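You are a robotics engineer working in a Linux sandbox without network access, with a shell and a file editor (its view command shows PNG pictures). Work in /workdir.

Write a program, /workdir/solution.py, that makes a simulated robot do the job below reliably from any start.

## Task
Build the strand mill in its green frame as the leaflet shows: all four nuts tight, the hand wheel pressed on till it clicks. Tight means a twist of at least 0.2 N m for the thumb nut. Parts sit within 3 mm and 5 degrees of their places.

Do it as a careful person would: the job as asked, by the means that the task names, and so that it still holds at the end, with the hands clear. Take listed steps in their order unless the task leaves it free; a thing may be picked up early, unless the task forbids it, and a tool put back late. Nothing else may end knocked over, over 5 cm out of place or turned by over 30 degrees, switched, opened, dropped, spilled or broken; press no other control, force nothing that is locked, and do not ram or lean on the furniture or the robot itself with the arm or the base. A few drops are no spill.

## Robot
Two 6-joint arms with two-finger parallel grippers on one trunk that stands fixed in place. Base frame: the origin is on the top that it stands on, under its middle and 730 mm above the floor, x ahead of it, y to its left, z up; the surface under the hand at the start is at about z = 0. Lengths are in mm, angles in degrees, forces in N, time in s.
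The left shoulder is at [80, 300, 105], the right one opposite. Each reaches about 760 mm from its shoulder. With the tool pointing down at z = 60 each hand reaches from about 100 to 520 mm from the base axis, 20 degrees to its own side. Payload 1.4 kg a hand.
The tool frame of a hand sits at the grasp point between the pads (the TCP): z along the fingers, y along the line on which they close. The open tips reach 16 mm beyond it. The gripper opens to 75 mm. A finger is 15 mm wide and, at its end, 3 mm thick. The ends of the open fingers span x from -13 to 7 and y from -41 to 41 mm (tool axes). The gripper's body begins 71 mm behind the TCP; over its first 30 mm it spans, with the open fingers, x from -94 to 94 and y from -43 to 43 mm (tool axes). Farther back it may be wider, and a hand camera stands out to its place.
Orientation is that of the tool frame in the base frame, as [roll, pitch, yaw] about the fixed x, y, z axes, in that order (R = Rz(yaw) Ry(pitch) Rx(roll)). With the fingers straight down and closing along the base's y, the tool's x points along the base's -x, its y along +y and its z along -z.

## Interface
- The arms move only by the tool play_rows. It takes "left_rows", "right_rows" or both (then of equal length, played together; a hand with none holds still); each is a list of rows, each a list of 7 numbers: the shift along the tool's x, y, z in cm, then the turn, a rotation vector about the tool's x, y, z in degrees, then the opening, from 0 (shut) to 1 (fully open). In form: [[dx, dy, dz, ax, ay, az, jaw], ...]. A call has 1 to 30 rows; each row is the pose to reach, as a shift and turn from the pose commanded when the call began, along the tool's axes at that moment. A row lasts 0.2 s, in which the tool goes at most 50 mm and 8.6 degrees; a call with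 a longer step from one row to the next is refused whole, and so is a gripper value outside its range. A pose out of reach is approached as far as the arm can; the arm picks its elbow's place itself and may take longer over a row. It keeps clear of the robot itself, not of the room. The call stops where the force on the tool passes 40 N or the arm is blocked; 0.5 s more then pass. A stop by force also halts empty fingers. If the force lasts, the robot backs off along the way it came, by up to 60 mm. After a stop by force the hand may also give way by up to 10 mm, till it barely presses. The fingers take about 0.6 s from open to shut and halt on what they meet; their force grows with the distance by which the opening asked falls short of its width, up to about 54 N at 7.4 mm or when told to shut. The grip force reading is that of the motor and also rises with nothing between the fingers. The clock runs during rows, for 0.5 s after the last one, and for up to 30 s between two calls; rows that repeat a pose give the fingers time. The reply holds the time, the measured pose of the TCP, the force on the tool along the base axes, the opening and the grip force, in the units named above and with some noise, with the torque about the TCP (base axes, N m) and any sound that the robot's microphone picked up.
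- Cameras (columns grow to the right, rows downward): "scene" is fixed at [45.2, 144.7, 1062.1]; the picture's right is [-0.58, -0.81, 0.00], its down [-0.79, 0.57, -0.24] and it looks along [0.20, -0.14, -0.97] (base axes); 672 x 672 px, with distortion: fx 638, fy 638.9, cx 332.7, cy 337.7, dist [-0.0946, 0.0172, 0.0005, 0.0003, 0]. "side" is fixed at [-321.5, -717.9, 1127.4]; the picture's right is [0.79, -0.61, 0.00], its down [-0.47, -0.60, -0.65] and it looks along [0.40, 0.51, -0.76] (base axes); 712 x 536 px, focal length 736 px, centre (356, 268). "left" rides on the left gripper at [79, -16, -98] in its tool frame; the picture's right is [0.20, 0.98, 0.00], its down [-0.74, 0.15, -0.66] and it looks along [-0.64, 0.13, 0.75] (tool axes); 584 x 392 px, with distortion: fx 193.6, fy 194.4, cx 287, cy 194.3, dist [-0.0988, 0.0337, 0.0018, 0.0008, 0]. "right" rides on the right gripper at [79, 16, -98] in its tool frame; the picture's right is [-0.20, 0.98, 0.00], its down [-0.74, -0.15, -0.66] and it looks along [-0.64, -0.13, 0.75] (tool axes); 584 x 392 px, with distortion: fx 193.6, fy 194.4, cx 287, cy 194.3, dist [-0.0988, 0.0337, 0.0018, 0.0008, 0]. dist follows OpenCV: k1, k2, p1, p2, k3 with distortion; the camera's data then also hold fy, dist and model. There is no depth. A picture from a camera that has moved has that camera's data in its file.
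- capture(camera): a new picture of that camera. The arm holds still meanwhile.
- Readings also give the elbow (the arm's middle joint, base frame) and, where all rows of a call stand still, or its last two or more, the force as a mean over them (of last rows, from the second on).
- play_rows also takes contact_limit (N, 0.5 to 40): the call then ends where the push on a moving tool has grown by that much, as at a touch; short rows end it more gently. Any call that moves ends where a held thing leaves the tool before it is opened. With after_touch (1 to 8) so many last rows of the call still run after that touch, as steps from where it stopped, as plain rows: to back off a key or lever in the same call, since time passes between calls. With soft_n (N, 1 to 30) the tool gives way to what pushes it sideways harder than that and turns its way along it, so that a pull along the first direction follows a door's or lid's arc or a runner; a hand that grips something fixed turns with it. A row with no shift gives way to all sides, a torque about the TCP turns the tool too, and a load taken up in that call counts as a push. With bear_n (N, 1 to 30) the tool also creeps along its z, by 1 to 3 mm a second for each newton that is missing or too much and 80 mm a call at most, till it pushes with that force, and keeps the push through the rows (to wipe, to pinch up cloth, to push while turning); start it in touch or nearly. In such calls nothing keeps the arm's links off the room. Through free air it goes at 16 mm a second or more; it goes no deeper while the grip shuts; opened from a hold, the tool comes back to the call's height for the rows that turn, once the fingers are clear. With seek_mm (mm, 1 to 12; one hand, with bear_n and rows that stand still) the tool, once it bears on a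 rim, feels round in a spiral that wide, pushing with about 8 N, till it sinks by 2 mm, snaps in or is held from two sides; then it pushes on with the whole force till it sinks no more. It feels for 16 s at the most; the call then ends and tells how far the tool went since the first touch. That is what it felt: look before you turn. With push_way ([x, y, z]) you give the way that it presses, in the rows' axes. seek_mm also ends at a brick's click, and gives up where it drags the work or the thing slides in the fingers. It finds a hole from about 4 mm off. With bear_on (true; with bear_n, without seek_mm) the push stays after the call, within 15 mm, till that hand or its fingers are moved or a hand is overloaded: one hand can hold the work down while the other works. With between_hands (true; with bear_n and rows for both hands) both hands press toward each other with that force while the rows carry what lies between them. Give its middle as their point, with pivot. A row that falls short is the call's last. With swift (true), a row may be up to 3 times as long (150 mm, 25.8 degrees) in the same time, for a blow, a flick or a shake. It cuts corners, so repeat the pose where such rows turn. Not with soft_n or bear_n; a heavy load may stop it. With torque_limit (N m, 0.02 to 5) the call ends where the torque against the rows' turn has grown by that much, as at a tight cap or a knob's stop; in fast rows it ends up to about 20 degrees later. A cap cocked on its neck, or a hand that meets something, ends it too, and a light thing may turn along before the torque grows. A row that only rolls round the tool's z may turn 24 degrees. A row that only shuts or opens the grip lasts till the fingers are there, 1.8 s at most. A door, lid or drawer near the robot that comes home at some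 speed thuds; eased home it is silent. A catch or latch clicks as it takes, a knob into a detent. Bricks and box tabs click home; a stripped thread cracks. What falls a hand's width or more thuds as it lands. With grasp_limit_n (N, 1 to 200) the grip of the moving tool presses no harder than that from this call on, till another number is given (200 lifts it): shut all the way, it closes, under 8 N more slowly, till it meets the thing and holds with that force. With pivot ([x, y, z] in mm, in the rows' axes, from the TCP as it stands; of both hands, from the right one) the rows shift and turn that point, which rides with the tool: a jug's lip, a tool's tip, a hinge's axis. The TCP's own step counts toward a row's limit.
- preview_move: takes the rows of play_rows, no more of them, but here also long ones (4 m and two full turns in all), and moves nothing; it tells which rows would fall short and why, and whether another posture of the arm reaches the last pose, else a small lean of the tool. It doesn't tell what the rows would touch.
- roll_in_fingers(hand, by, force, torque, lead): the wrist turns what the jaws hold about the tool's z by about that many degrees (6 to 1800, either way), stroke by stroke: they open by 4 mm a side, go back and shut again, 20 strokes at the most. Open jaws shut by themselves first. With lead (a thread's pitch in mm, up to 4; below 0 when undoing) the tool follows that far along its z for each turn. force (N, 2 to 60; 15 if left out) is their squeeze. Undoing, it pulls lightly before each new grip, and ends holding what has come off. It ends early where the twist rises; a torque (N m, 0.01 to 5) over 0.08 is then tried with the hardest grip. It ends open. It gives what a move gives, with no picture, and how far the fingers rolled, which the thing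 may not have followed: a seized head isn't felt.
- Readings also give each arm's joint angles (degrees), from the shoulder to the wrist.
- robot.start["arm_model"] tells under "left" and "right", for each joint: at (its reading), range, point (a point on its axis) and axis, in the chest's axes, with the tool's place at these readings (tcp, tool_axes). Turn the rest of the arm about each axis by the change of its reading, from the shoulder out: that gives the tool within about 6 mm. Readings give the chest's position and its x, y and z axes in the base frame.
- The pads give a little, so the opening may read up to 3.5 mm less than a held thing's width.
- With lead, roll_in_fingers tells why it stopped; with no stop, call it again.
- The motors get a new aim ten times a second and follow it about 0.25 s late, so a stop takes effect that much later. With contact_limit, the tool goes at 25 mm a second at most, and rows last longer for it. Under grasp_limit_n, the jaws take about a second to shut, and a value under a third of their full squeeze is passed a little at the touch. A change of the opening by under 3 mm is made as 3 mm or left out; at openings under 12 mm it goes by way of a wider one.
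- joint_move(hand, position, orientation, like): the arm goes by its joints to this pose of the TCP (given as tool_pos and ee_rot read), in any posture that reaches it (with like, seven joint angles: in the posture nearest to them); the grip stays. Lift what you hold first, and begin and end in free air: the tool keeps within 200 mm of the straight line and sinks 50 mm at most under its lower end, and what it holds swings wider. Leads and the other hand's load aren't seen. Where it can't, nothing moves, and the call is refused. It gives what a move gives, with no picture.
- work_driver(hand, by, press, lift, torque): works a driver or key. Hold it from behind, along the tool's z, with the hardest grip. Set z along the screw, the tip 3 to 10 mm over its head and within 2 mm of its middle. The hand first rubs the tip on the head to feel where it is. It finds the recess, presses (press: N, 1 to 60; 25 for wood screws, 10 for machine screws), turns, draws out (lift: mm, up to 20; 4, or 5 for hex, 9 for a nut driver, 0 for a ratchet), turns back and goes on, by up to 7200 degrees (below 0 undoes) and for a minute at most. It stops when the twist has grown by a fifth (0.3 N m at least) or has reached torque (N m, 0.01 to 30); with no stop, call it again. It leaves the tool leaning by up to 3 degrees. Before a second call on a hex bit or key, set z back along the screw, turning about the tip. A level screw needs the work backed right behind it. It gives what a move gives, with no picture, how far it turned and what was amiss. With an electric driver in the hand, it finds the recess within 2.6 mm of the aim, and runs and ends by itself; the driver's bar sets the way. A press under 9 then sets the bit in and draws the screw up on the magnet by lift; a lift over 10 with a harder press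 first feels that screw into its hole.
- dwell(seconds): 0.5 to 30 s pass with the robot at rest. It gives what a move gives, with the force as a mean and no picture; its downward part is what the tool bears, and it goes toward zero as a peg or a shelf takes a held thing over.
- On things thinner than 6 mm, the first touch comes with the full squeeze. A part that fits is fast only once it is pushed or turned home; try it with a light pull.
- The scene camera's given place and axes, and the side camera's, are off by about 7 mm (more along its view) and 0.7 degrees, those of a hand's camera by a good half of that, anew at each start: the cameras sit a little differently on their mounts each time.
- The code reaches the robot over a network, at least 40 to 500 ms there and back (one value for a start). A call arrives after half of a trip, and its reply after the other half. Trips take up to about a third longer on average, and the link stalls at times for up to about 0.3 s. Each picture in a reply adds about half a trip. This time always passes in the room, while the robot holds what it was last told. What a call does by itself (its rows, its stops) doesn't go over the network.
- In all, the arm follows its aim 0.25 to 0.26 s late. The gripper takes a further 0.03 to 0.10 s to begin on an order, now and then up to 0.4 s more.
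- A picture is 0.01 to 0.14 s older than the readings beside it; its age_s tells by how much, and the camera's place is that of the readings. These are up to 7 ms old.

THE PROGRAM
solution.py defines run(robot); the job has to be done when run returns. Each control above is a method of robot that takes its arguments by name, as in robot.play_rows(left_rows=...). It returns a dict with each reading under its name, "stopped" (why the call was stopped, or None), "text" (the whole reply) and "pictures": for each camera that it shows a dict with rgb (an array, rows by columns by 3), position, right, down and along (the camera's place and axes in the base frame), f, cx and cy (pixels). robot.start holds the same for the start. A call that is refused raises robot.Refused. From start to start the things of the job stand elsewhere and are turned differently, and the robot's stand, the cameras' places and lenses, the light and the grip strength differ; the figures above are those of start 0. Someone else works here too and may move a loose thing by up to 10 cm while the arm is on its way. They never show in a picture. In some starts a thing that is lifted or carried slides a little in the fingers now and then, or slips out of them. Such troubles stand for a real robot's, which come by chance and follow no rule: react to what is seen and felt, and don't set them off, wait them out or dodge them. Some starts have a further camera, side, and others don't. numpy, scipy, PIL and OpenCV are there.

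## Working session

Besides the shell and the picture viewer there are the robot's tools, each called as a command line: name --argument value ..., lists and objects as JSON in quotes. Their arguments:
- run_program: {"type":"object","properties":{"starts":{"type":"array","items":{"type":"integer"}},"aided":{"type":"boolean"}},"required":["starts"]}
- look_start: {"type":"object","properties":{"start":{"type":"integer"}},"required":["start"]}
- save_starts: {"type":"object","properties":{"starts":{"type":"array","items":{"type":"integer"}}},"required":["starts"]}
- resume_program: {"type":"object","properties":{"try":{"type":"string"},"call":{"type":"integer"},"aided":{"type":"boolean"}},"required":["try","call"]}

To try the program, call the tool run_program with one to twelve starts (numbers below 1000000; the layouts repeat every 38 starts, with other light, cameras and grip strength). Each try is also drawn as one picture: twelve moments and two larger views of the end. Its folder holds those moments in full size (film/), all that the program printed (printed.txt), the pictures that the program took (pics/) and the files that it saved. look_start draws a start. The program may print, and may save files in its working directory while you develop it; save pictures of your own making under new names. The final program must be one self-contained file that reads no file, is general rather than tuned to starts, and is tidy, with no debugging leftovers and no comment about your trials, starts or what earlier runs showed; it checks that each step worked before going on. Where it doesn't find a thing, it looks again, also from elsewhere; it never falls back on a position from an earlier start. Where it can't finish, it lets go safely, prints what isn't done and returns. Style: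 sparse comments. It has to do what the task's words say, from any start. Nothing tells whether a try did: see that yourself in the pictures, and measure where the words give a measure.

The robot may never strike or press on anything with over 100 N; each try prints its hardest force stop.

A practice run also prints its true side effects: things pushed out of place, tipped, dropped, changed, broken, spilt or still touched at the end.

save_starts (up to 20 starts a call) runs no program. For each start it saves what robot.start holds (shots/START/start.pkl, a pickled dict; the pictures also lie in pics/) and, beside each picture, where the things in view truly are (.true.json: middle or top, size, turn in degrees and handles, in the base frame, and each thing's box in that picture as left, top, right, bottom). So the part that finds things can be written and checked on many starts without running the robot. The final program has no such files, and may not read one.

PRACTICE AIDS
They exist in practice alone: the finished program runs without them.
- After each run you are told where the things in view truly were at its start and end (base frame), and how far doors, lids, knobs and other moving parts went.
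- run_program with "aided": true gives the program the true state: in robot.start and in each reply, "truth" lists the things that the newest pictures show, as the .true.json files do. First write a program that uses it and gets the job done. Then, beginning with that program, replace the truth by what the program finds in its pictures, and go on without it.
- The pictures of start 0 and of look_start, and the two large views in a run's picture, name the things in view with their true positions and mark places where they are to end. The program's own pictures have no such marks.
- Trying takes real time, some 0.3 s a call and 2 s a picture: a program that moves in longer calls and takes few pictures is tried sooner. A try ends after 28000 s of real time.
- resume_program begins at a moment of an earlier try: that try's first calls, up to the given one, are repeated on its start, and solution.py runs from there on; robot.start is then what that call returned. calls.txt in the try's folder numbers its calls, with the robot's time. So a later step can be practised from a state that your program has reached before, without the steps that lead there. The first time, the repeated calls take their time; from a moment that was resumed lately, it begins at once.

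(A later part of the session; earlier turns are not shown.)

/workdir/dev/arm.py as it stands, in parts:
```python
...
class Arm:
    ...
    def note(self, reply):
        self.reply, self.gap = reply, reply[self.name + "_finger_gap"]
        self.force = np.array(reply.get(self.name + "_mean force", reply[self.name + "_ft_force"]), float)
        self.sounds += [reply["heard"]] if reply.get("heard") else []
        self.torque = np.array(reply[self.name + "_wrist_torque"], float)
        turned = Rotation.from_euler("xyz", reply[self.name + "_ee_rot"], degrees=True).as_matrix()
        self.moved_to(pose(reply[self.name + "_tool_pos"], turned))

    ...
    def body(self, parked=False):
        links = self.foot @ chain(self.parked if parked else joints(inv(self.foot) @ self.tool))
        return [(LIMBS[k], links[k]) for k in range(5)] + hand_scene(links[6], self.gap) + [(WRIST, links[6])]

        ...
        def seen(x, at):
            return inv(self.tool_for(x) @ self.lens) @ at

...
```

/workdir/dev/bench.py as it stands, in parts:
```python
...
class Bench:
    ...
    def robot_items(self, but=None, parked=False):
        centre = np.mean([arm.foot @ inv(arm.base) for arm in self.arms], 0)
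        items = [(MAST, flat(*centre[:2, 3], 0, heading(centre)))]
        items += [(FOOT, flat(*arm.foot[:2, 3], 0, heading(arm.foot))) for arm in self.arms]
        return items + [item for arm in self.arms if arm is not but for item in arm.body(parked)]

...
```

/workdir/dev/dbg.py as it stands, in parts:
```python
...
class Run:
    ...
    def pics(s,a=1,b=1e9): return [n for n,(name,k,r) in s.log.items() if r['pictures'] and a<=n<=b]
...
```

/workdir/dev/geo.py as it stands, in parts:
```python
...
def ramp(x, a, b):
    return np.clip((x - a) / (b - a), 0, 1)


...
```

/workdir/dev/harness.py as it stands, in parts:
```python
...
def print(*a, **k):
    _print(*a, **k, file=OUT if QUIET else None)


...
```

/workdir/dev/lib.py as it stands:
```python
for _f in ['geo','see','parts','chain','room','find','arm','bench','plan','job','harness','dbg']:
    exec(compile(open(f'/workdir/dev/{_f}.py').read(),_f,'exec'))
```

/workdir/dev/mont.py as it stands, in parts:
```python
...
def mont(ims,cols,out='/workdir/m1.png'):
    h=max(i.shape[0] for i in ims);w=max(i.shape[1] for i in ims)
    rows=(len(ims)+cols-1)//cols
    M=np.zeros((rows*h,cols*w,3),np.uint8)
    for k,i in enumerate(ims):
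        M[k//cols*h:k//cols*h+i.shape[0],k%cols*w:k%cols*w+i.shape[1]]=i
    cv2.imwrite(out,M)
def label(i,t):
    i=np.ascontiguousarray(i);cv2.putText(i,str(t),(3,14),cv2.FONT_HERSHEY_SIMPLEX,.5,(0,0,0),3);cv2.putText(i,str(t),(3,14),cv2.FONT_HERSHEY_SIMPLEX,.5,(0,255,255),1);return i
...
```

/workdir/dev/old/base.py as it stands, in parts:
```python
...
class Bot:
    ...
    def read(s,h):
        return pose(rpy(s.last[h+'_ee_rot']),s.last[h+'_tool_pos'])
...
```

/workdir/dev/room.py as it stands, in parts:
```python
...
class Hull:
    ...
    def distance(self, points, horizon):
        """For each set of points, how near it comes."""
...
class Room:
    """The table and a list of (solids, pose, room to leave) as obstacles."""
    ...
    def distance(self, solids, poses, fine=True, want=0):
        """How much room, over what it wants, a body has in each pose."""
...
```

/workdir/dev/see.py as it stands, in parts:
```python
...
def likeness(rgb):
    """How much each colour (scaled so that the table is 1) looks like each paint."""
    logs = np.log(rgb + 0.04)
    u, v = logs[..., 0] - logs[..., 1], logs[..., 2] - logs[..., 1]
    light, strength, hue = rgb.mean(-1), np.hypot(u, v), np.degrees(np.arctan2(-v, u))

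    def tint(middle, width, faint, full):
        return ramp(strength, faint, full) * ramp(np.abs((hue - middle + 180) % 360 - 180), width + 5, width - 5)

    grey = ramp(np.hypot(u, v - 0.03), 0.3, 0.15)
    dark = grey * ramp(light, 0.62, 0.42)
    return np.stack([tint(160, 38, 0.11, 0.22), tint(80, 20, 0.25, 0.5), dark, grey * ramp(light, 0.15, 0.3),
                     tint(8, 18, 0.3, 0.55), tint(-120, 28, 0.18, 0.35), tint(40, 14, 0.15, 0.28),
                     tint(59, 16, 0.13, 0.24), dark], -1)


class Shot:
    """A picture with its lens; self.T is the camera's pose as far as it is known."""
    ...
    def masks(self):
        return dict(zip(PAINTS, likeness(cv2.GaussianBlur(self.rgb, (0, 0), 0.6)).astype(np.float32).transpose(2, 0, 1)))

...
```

View /workdir/m1.png

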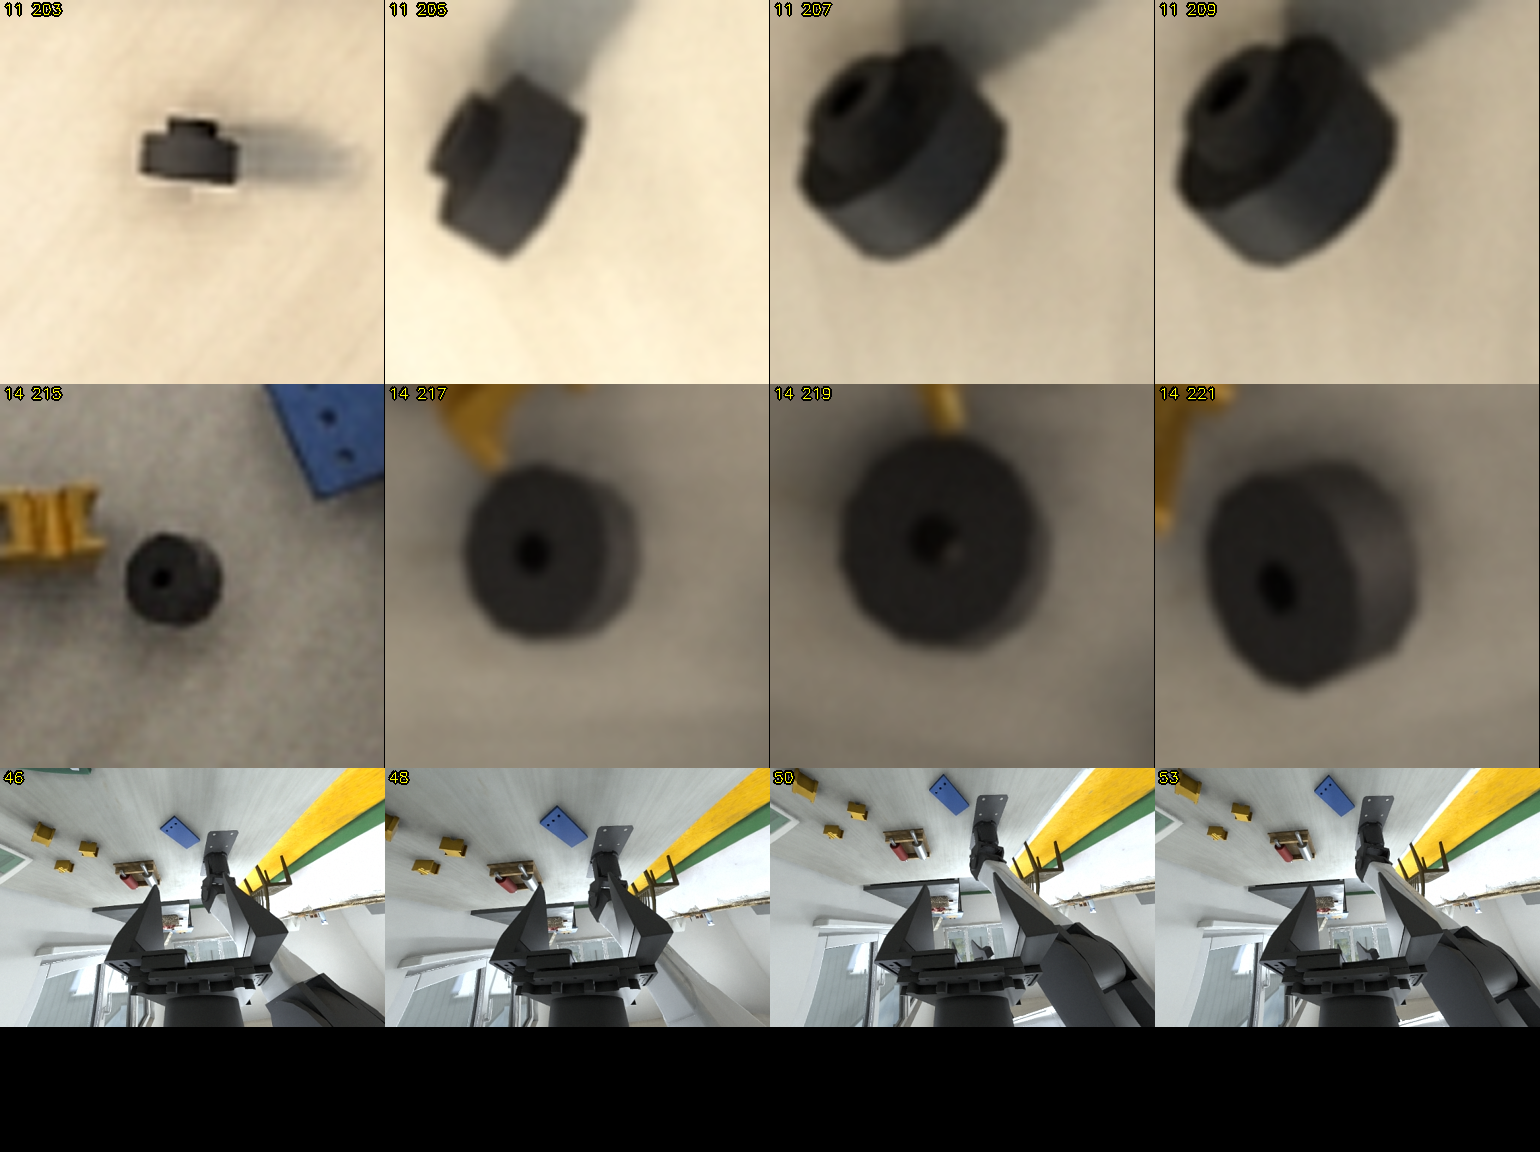

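```bash
cd /workdir/dev; cat > t1.py <<'E'
exec(open('/workdir/dev/lib.py').read())
R=Run(24,12)
for n in (43,49,51,220):
    t=R.log[n][2]['text'].split('\n');print(n,[l for l in t if not l.startswith(('left_','right_f','right_w','chest','time'))],R.log[n][2].keys() if n==49 else '')
import glob,collections
c=collections.Counter()
for d in sorted(glob.glob('/workdir/runs/02[234]*')):
    R=Run(d.split('/')[-1][:3],d.split('start')[-1])
    for n,(name,k,r) in R.log.items():
        if name=='play_rows':
            for l in r['text'].split('\n'):
                if not l.startswith(('left_','right_','chest','time','heard')): print(d[-11:],n,l[:230]) if c[l[:12]]<4 else 0;c[l[:12]]+=1
print(c)
E
python3 t1.py
```

```text
43 ['right_tool_pos: [131.2, 184.8, 146.0]', 'right_ee_rot: [179.6, 23.4, -100.0]', 'right_joint angles: [81.6, 42.1, 0.0, 42.5, 72.1, 90.3, 1.5]', 'right_elbow: [89.0, -105.1, 300.9]', 'right hand out of reach, approached as far as the arm can: row 25 (row 25: the arm would meet the other arm; short by 17.0 mm and 1.0 degrees)', "right joints allow a turn about the tool's z of: [70.0, 0.0]"] 
49 ['right_tool_pos: [139.6, 146.1, 239.2]', 'right_ee_rot: [-176.4, 37.6, -78.4]', 'right_joint angles: [77.7, 21.1, 0.0, 57.9, 64.6, 79.1, -19.1]', 'right_elbow: [85.0, -188.0, 351.0]', 'right hand out of reach, approached as far as the arm can: row 4 (row 4: the arm would meet the other arm; short by 18.0 mm and 2.0 degrees)', "right joints allow a turn about the tool's z of: [140.0, 0.0]"] dict_keys(['stopped', 'text', 'time_s', 'left_tool_pos', 'left_ee_rot', 'left_ft_force', 'left_wrist_torque', 'left_finger_gap', 'left_finger_force', 'left_joint angles', 'left_elbow', 'right_tool_pos', 'right_ee_rot', 'right_ft_force', 'right_wrist_torque', 'right_finger_gap',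 'right_finger_force', 'right_joint angles', 'right_elbow', 'right hand out of reach, approached as far as the arm can', "right joints allow a turn about the tool's z of", 'chest position', 'chest axes', 'truth', 'pictures'])
51 ['right_tool_pos: [139.5, 145.9, 238.9]', 'right_ee_rot: [-176.4, 37.6, -78.4]', 'right_joint angles: [77.7, 21.1, 0.0, 58.0, 64.6, 79.0, -19.1]', 'right_elbow: [85.0, -188.0, 351.0]', 'right hand out of reach, approached as far as the arm can: row 1 (row 1: the arm would meet the other arm; short by 14.0 mm and 3.0 degrees)', "right joints allow a turn about the tool's z of: [140.0, 0.0]"] 
220 ['right_tool_pos: [-132.4, -215.2, 7.3]', 'right_ee_rot: [-160.0, 11.7, -9.7]', 'right_joint angles: [171.8, -8.4, 0.0, 141.7, 35.6, 110.3, 1.6]', 'right_elbow: [78.0, -303.0, 366.0]', "right joints allow a turn about the tool's z of: [120.0, 0.0]", 'stops so far: 1, the hardest at 46 N', 'stopped in row 4 (right hand): the force on the tool passed its limit at 46 N (the readings are from after the stop); the commanded pose is now the measured one'] 
/022_start0 1089 right joints allow a turn about the tool's z of: [40.0, -200.0]
/022_start0 1090 right joints allow a turn about the tool's z of: [40.0, -200.0]
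/022_start0 1091 right joints allow a turn about the tool's z of: [40.0, -200.0]
/022_start0 1092 right joints allow a turn about the tool's z of: [40.0, -200.0]
/023_start1 1 left joints allow a turn about the tool's z of: [140.0, -140.0]
/023_start1 4 left joints allow a turn about the tool's z of: [130.0, -120.0]
/023_start1 6 left joints allow a turn about the tool's z of: [140.0, -140.0]
/023_start1 10 left joints allow a turn about the tool's z of: [120.0, -120.0]
/023_start1 507 stopped in row 3 (left hand): the torque grew by the amount asked; the commanded pose is now the measured one
/023_start1 619 stopped in row 9 (right hand): the torque grew by the amount asked; the commanded pose is now the measured one
/023_start1 730 stopped in row 7 (left hand): the torque grew by the amount asked; the commanded pose is now the measured one
/023_start1 890 stopped in row 6 (left hand): the torque grew by the amount asked; the commanded pose is now the measured one
024_start12 43 right hand out of reach, approached as far as the arm can: row 25 (row 25: the arm would meet the other arm; short by 17.0 mm and 1.0 degrees)
024_start12 49 right hand out of reach, approached as far as the arm can: row 4 (row 4: the arm would meet the other arm; short by 18.0 mm and 2.0 degrees)
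024_start12 51 right hand out of reach, approached as far as the arm can: row 1 (row 1: the arm would meet the other arm; short by 14.0 mm and 3.0 degrees)
024_start12 54 right hand out of reach, approached as far as the arm can: row 1 (row 1: the arm would meet the other arm; short by 9.0 mm and 3.0 degrees)
024_start12 111 left hand out of reach, approached as far as the arm can: row 7 (row 7: the arm would meet the other arm; short by 16.0 mm and 2.0 degrees)
024_start12 220 stops so far: 1, the hardest at 46 N
Counter({'left joints ': 1689, 'right joints': 1568, 'right hand o': 46, 'stopped in r': 13, 'left hand ou': 1, 'stops so far': 1})
```

```bash
cd /workdir/dev; cat > t1.py <<'E'
exec(open('/workdir/dev/lib.py').read())
R=Run(24,12);j=R.job(48)
Room.HORIZON=200
for n in [43,44,45,47,49,51,52,54]+list(range(56,221)):
    name,k,r=R.log[n]
    if name!='play_rows':continue
    key=[a for a in r if 'out of reach' in a]
    if not key and n>50:continue
    h=(key[0] if key else 'right').split()[0]
    arm=[a for a in j.arms if a.name==h][0];oth=[a for a in j.arms if a is not arm][0]
    for a in j.arms:a.note(r)
    room=Room([(s,T,0) for s,T in oth.body()],-1000);m=Room([(s,T,0) for s,T in j.robot_items(arm)[:3]],-1000)
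    print(n,h,arm.q.round(),oth.q.round()[:2],[round(float(room.distance(s,T[None])[0])) for s,T in arm.body()[1:]],[round(float(m.distance(s,T[None])[0])) for s,T in arm.body()[2:]],r[key[0]][:75] if key else '')
E
python3 t1.py | head -40
```

```text
43 right [ 82.  42. -47. -18.  -0.  -1.] [ 62. -35.] [126, 65, 40, 53, 67, 39, 37, 67] [88, 146, 141, 89, 68, 128, 61] row 25 (row 25: the arm would meet the other arm; short by 17.0 mm and 1.0 
45 right [ 77.  19. -16. -34.  11.  20.] [ 62. -35.] [200, 105, 87, 96, 70, 58, 61, 101] [134, 129, 134, 111, 82, 93, 97] 
47 right [ 79.  27. -19. -39.  11.  19.] [ 62. -35.] [200, 92, 74, 84, 58, 48, 45, 86] [119, 134, 133, 89, 88, 98, 94] 
49 right [ 78.  21. -32. -25.  11.  19.] [ 62. -35.] [200, 101, 87, 86, 69, 60, 57, 89] [136, 170, 170, 144, 112, 121, 112] row 4 (row 4: the arm would meet the other arm; short by 18.0 mm and 2.0 de
51 right [ 78.  21. -32. -25.  11.  19.] [ 62. -35.] [200, 101, 86, 86, 69, 60, 57, 89] [136, 169, 170, 143, 112, 120, 112] row 1 (row 1: the arm would meet the other arm; short by 14.0 mm and 3.0 de
54 right [ 78.  21. -30. -27.  11.  20.] [ 62. -35.] [200, 98, 81, 84, 61, 55, 54, 85] [134, 167, 167, 138, 110, 117, 108] row 1 (row 1: the arm would meet the other arm; short by 9.0 mm and 3.0 deg
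64 right [ 94.   4.  -5. -30.  23.  32.] [ 20. -35.] [200, 174, 93, 125, 75, 82, 95, 134] [75, 50, 45, 49, -10, 14, 43] row 8 (row 8: the arm would meet the robot's body; short by 26.0 mm and 6.0
68 right [ 94.   5.  -5. -29.  23.  33.] [-2. -8.] [200, 200, 106, 156, 103, 166, 113, 170] [76, 52, 47, 47, -10, 14, 44] row 3 (row 3: the arm would meet the robot's body; short by 12.0 mm and 4.0
84 right [ 89.  21.  -1. -25.   0.  15.] [ 61. -35.] [200, 39, 17, 43, 75, 69, 61, 64] [72, 53, 53, 76, -1, 26, 48] row 7 (row 7: the arm would meet the other arm; short by 32.0 mm and 7.0 de
86 right [ 89.  21.  -1. -25.   0.  15.] [ 61. -35.] [200, 39, 17, 43, 75, 70, 61, 64] [72, 53, 53, 77, -1, 26, 48] row 1 (row 1: the arm would meet the other arm; short by 13.0 mm and 3.0 de
88 right [ 89.  21.  -1. -25.   0.  15.] [ 61. -35.] [200, 39, 17, 43, 75, 70, 61, 65] [72, 53, 53, 77, -1, 26, 48] row 1 (row 1: the arm would meet the other arm; short by 13.0 mm and 4.0 de
91 right [ 89.  26.  -5. -24.  -2.  12.] [ 61. -35.] [200, 31, 10, 36, 51, 55, 61, 62] [69, 56, 57, 75, 0, 20, 43] row 6 (row 6: the arm would meet the other arm; short by 37.0 mm and 8.0 de
93 right [ 89.  27.  -5. -23.  -2.  12.] [ 61. -35.] [200, 31, 10, 35, 51, 55, 61, 61] [69, 56, 57, 75, 0, 20, 42] row 1 (row 1: the arm would meet the other arm; short by 10.0 mm and 2.0 de
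96 right [ 89.  27.  -5. -23.  -1.  13.] [-1. 16.] [200, 102, 71, 123, 42, 55, 112, 132] [67, 53, 53, 73, -4, 17, 42] row 1 (row 1: the arm would meet the robot's body; short by 5.0 mm and 1.0 
97 right [ 51.  -8.  -9.  -2. -56. -33.] [-1. 16.] [200, 200, 200, 200, 200, 200, 200, 200] [200, 200, 200, 200, 200, 200, 182] row 14 (row 14: joint 4 at its end (1 is at the shoulder); short by 10.0 mm
111 left [ 62. -26.  -2. -14.   2.   1.] [93. 19.] [5, 0, 189, 200, 200, 200, 200, 146] [130, 200, 200, 200, 200, 200, 200] row 7 (row 7: the arm would meet the other arm; short by 16.0 mm and 2.0 de
112 right [ 93.  19. -13. -17. -44. -17.] [ 62. -27.] [200, 23, -6, 43, 74, 72, 51, 61] [66, 48, 47, 116, 55, 70, 55] row 1 (row 1: the arm would meet the other arm; short by 7.0 mm and 1.0 deg
115 right [ 93.  20. -13. -14. -41. -17.] [ 62. -27.] [200, 18, -9, 43, 96, 70, 53, 64] [66, 46, 47, 109, 42, 59, 55] row 2 (row 2: the arm would meet the other arm; short by 26.0 mm and 6.0 de
116 right [ 84.  -3. -10.  -2. -57. -37.] [ 62. -27.] [200, 121, 74, 108, 200, 135, 136, 157] [145, 118, 117, 200, 128, 157, 131] row 6 (row 6: joint 4 at its end (1 is at the shoulder); short by 34.0 mm a
117 right [ 83.  -4.  -9.  -2. -57. -37.] [ 62. -27.] [200, 123, 76, 109, 200, 136, 138, 157] [146, 119, 118, 200, 130, 158, 133] row 1 (row 1: joint 4 at its end (1 is at the shoulder); short by 6.0 mm an
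120 right [ 83.  -4.  -8.  -3. -57. -37.] [ 86. -27.] [200, 117, 64, 112, 147, 109, 98, 131] [147, 121, 120, 200, 130, 160, 133] row 1 (row 1: joint 4 at its end (1 is at the shoulder); short by 8.0 mm an
123 right [100.  -0.  -0. -22. -14.   1.] [ 33. -28.] [200, 178, 99, 150, 58, 61, 120, 155] [51, 27, 34, 63, 1, 15, 32] row 10 (row 10: the arm would meet the robot's body; short by 9.0 mm and 3.
125 right [100.  -0.  -0. -22. -14.   1.] [ 33. -28.] [200, 178, 99, 150, 59, 61, 120, 155] [51, 26, 34, 63, 1, 15, 31] row 1 (row 1: the arm would meet the robot's body; short by 12.0 mm and 4.0
129 right [102.  -2.  -0. -21. -19.  -2.] [ 5. -3.] [200, 200, 151, 200, 165, 200, 178, 200] [50, 20, 28, 77, 2, 15, 32] row 6 (row 6: the arm would meet the robot's body; short by 30.0 mm and 7.0
133 right [102.  -2.   0. -21. -19.  -2.] [40.  0.] [200, 200, 147, 200, 149, 200, 135, 200] [50, 20, 28, 76, 2, 15, 32] row 2 (row 2: the arm would meet the robot's body; short by 11.0 mm and 3.0
137 right [110.  -8.   0. -18. -32. -11.] [-33.  -9.] [200, 200, 150, 173, 122, 115, 121, 188] [62, -6, 24, 95, 8, 11, 38] row 8 (row 8: the arm would meet the robot's body; short by 9.0 mm and 2.0 
140 right [110.  -8.   0. -18. -32. -11.] [75.  1.] [200, 200, 200, 200, 200, 200, 200, 200] [62, -6, 23, 95, 8, 11, 38] row 1 (row 1: the arm would meet the robot's body; short by 12.0 mm and 3.0
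141 right [ 86. -25.  -6.  -2. -54. -34.] [75.  1.] [200, 200, 200, 200, 200, 200, 200, 200] [180, 153, 159, 200, 176, 187, 180] row 8 (row 8: joint 4 at its end (1 is at the shoulder); short by 14.0 mm a
145 right [120. -12.  -2.  -8. -42. -24.] [ 62. -26.] [200, 200, 121, 143, 92, 88, 116, 152] [93, 10, 53, 102, 18, 17, 51] row 8 (row 8: the arm would meet the robot's body; short by 25.0 mm and 6.0
147 right [120. -12.  -1.  -9. -42. -24.] [ 62. -26.] [200, 200, 122, 144, 93, 88, 116, 152] [93, 10, 53, 102, 18, 17, 51] row 1 (row 1: the arm would meet the robot's body; short by 12.0 mm and 3.0
150 right [120. -14.  -9.  -2. -53. -24.] [ 62. -26.] [200, 200, 120, 200, 102, 137, 111, 200] [126, 42, 82, 139, 63, 60, 87] row 8 (row 8: joint 4 at its end (1 is at the shoulder); short by 35.0 mm a
152 right [120. -14.  -9.  -2. -53. -24.] [ 62. -26.] [200, 200, 124, 200, 98, 139, 112, 200] [123, 41, 81, 138, 61, 57, 85] row 1 (row 1: joint 4 at its end (1 is at the shoulder); short by 10.0 mm a
155 right [123. -13.  -8.  -2. -54. -24.] [ 62. -26.] [200, 200, 134, 200, 89, 130, 110, 147] [110, 30, 74, 128, 45, 41, 74] row 3 (row 3: joint 4 at its end (1 is at the shoulder); short by 34.0 mm a
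157 right [124. -13.  -7.  -2. -55. -24.] [ 62. -26.] [200, 200, 137, 200, 90, 130, 111, 200] [109, 30, 74, 127, 45, 40, 74] row 1 (row 1: joint 4 at its end (1 is at the shoulder); short by 12.0 mm a
160 right [125. -11.  -6.  -4. -51. -21.] [ 3. 21.] [200, 200, 200, 200, 200, 200, 200, 200] [95, 13, 62, 98, 18, 15, 60] row 2 (row 2: the arm would meet the robot's body; short by 5.0 mm and 1.0 
161 right [109. -20.  -8.  -2. -58. -28.] [ 3. 21.] [200, 200, 200, 200, 200, 200, 200, 200] [164, 75, 121, 192, 116, 130, 136] row 4 (row 4: joint 4 at its end (1 is at the shoulder); short by 10.0 mm a
164 right [123. -12.  -5.  -6. -45. -19.] [31. 25.] [200, 200, 200, 200, 200, 200, 200, 200] [99, 18, 62, 99, 18, 16, 60] row 5 (row 5: the arm would meet the robot's body; short by 11.0 mm and 3.0
168 right [123. -13.  -5.  -7. -45. -18.] [-22.  19.] [200, 200, 200, 200, 200, 180, 192, 200] [99, 18, 62, 99, 18, 16, 60] row 2 (row 2: the arm would meet the robot's body; short by 11.0 mm and 3.0
169 right [103. -23.  -8.  -2. -56. -29.] [-22.  19.] [200, 200, 200, 200, 200, 200, 200, 200] [175, 104, 145, 200, 140, 154, 160] row 5 (row 5: joint 4 at its end (1 is at the shoulder); short by 10.0 mm a
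172 right [172. -14.  -0. -13. -29.  -8.] [58. 26.] [200, 200, 200, 200, 200, 200, 200, 200] [191, 191, 187, 139, 165, 162, 188] row 14 (row 14: joint 1 at its end (1 is at the shoulder); short by 4.0 mm Exception ignored on flushing sys.stdout:
BrokenPipeError: [Errno 32] Broken pipe
```

```bash
cd /workdir/dev; cat > t1.py <<'E'
exec(open('/workdir/dev/lib.py').read())
R=Run(23,3);p=R.pic(307);s=Shot(p)
print('table',p['rgb'][200,200]/s.rgb[200,200])
for y in range(96,140,4):
    c=s.rgb[y,292];l=np.log(c+.04);u,v=l[0]-l[1],l[2]-l[1]
    print(y,p['rgb'][y,292],c,'%.2f %.0f'%(np.hypot(u,v),np.degrees(np.arctan2(-v,u))),likeness(c))
for (y,x) in ((140,430),(130,450),(120,560),(130,570),(60,560)):
    c=s.rgb[y,x];l=np.log(c+.04);u,v=l[0]-l[1],l[2]-l[1]
    print(y,p['rgb'][y,x],c,'%.2f %.0f'%(np.hypot(u,v),np.degrees(np.arctan2(-v,u))),likeness(c))
E
python3 t1.py; cat f2.py
```

```text
table [194. 193. 185.]
96 [76 72 64] [0.39 0.37 0.35] 0.08 57 [0. 0. 1. 1. 0. 0. 0. 0. 1.]
100 [64 55 36] [0.33 0.28 0.19] 0.35 68 [0.  0.4 0.  0.  0.  0.  0.  1.  0. ]
104 [81 56 10] [0.42 0.29 0.05] 1.30 75 [0.   1.   0.   0.   0.   0.   0.   0.46 0.  ]
108 [93 69 17] [0.48 0.36 0.09] 1.14 76 [0.   1.   0.   0.   0.   0.   0.   0.36 0.  ]
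112 [97 71 17] [0.5  0.37 0.09] 1.16 76 [0.  1.  0.  0.  0.  0.  0.  0.4 0. ]
116 [113  82  22] [0.58 0.42 0.12] 1.11 75 [0.   1.   0.   0.   0.   0.   0.   0.52 0.  ]
120 [245 229 162] [1.26 1.19 0.88] 0.30 78 [0.   0.19 0.   0.   0.   0.   0.   0.17 0.  ]
124 [251 253 191] [1.29 1.31 1.03] 0.23 93 [0.   0.   0.   0.26 0.   0.   0.   0.   0.  ]
128 [255 255 191] [1.31 1.32 1.03] 0.24 91 [0.   0.   0.   0.21 0.   0.   0.   0.   0.  ]
132 [253 255 195] [1.3  1.32 1.05] 0.22 93 [0.   0.   0.   0.34 0.   0.   0.   0.   0.  ]
136 [255 253 199] [1.31 1.31 1.08] 0.19 89 [0.   0.   0.   0.52 0.   0.   0.   0.   0.  ]
140 [246 213 159] [1.27 1.1  0.86] 0.28 61 [0.   0.06 0.   0.   0.   0.   0.   1.   0.  ]
130 [239 211 158] [1.23 1.09 0.85] 0.26 64 [0.   0.05 0.   0.06 0.   0.   0.   1.   0.  ]
120 [232 230 226] [1.2  1.19 1.22] 0.02 -82 [0. 0. 0. 1. 0. 0. 0. 0. 0.]
130 [235 232 226] [1.21 1.2  1.22] 0.02 -65 [0. 0. 0. 1. 0. 0. 0. 0. 0.]
60 [233 233 225] [1.2  1.21 1.22] 0.01 -125 [0. 0. 0. 1. 0. 0. 0. 0. 0.]
from f1 import *
R=pickle.load(open('mills.pkl','rb'))
NAME={BRASS:'brass',NUT:'nut',SPACER:'spacer',WHEEL:'wheel'}
def mill_true(th):
    g=[t for t in th if 'guide' in t['name']][0];yaw=g['yaw']+90
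    return flat(*g['centre'][:2],0,yaw)@flat(0,318)
if __name__=='__main__':
  stats=[]
  for n,(M,Tf,L) in R.items():
    s=prep(n);t=time.time();th=truth(n);Mt=mill_true(th)
    s.T=inv(Tf);s.hidden|=silhouette(s,[(FRAME,Tf)],1)
    L,m=find_leaflet([s]) if n in(6,28) else (L,0)
    if n!=6:s.hidden|=silhouette(s,[(LEAFLET,Tf@L)],2)
    ok=lambda p:inreach(carry(M,p));o=[]
    for h in HOLDERS:
        f=find_holder(s,h,ok)
        if f is None:o.append('none');continue
        o.append('%4.0f %4.0f %4.0f %.2f %.2f|'%(*f.place[:2,3],heading(f.place),f.score,f.share))
        if f.share>.2:s.hidden|=silhouette(s,[(h.full,f.T)],2)
    P=[(x,carry(inv(Mt),np.array(x['centre']))) for x in th if any(k in x['name'] for k in NAME.values())];got=0
    for paint,z,a,b,kinds in SORTS:
        for p in blobs(s,paint,z,a,b,ok):
            fs=identify(s,kinds,p)
            if not fs:continue
            f=fs[0];x,c=min(P,key=lambda e:norm(e[1][:2]-f.place[:2,3]));d=norm(c[:2]-f.place[:2,3])
            true=d<20;right=true and NAME[f.kind] in x['name'] and (f.kind is not BRASS or (f.rest[2,2]<0)==(x['tilt']>90))
            dy=(heading(Mt@f.place)-x['yaw']-90+90)%180-90
            stats.append((n,list(NAME).index(f.kind),true,right,d,dy,f.score,f.share,f.count,getattr(f,'ribs',0),x['tilt']));got+=true
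    print(n,*o,got,'%.1f'%(time.time()-t))
  pickle.dump(np.array(stats),open('stats.pkl','wb'))
```

```bash
cd /workdir/dev; python3 - <<'E'
s=open('see.py').read()
s=s.replace("""    return np.stack([tint(160, 38, 0.11, 0.22), tint(80, 20, 0.25, 0.5), dark, grey * ramp(light, 0.15, 0.3),
""","""    brass = np.maximum(tint(80, 20, 0.25, 0.5), tint(90, 16, 0.13, 0.2) * ramp(light, 1.02, 1.12))
    return np.stack([tint(160, 38, 0.11, 0.22), brass, dark, grey * ramp(light, 0.15, 0.3),
""")
open('see.py','w').write(s)
E
cat > t1.py <<'E'
exec(open('/workdir/dev/lib.py').read())
import glob
res=[]
for d in sorted(glob.glob('/workdir/runs/02[34]*')):
    R=Run(d.split('/')[-1][:3],d.split('start')[-1])
    for n in R.pics()[::3]:
        s=Shot(R.pic(n));rgb=cv2.GaussianBlur(s.rgb,(0,0),.6)
        l=np.log(rgb+.04);st=np.hypot(l[...,0]-l[...,1],l[...,2]-l[...,1])
        m=s.masks['brass']*(st<.3)*(rgb.mean(2)>1.02)
        res.append((m.sum(),d,n,R.pic(n)['rgb'],m));res.sort(key=lambda r:-r[0]);res=res[:40]
ims=[];seen={}
for a,d,n,rgb,m in res:
    seen[d]=seen.get(d,0)+1
    if seen[d]>2 or len(ims)>=12:continue
    im=rgb[...,::-1].copy();im[m>.4]=(255,0,255)
    ims.append(label(cv2.resize(im,(500,336)),f'{d[-11:]} {n} {a:.0f}'))
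mont(ims,3)
E
python3 t1.py
```

```text
(no output)
```

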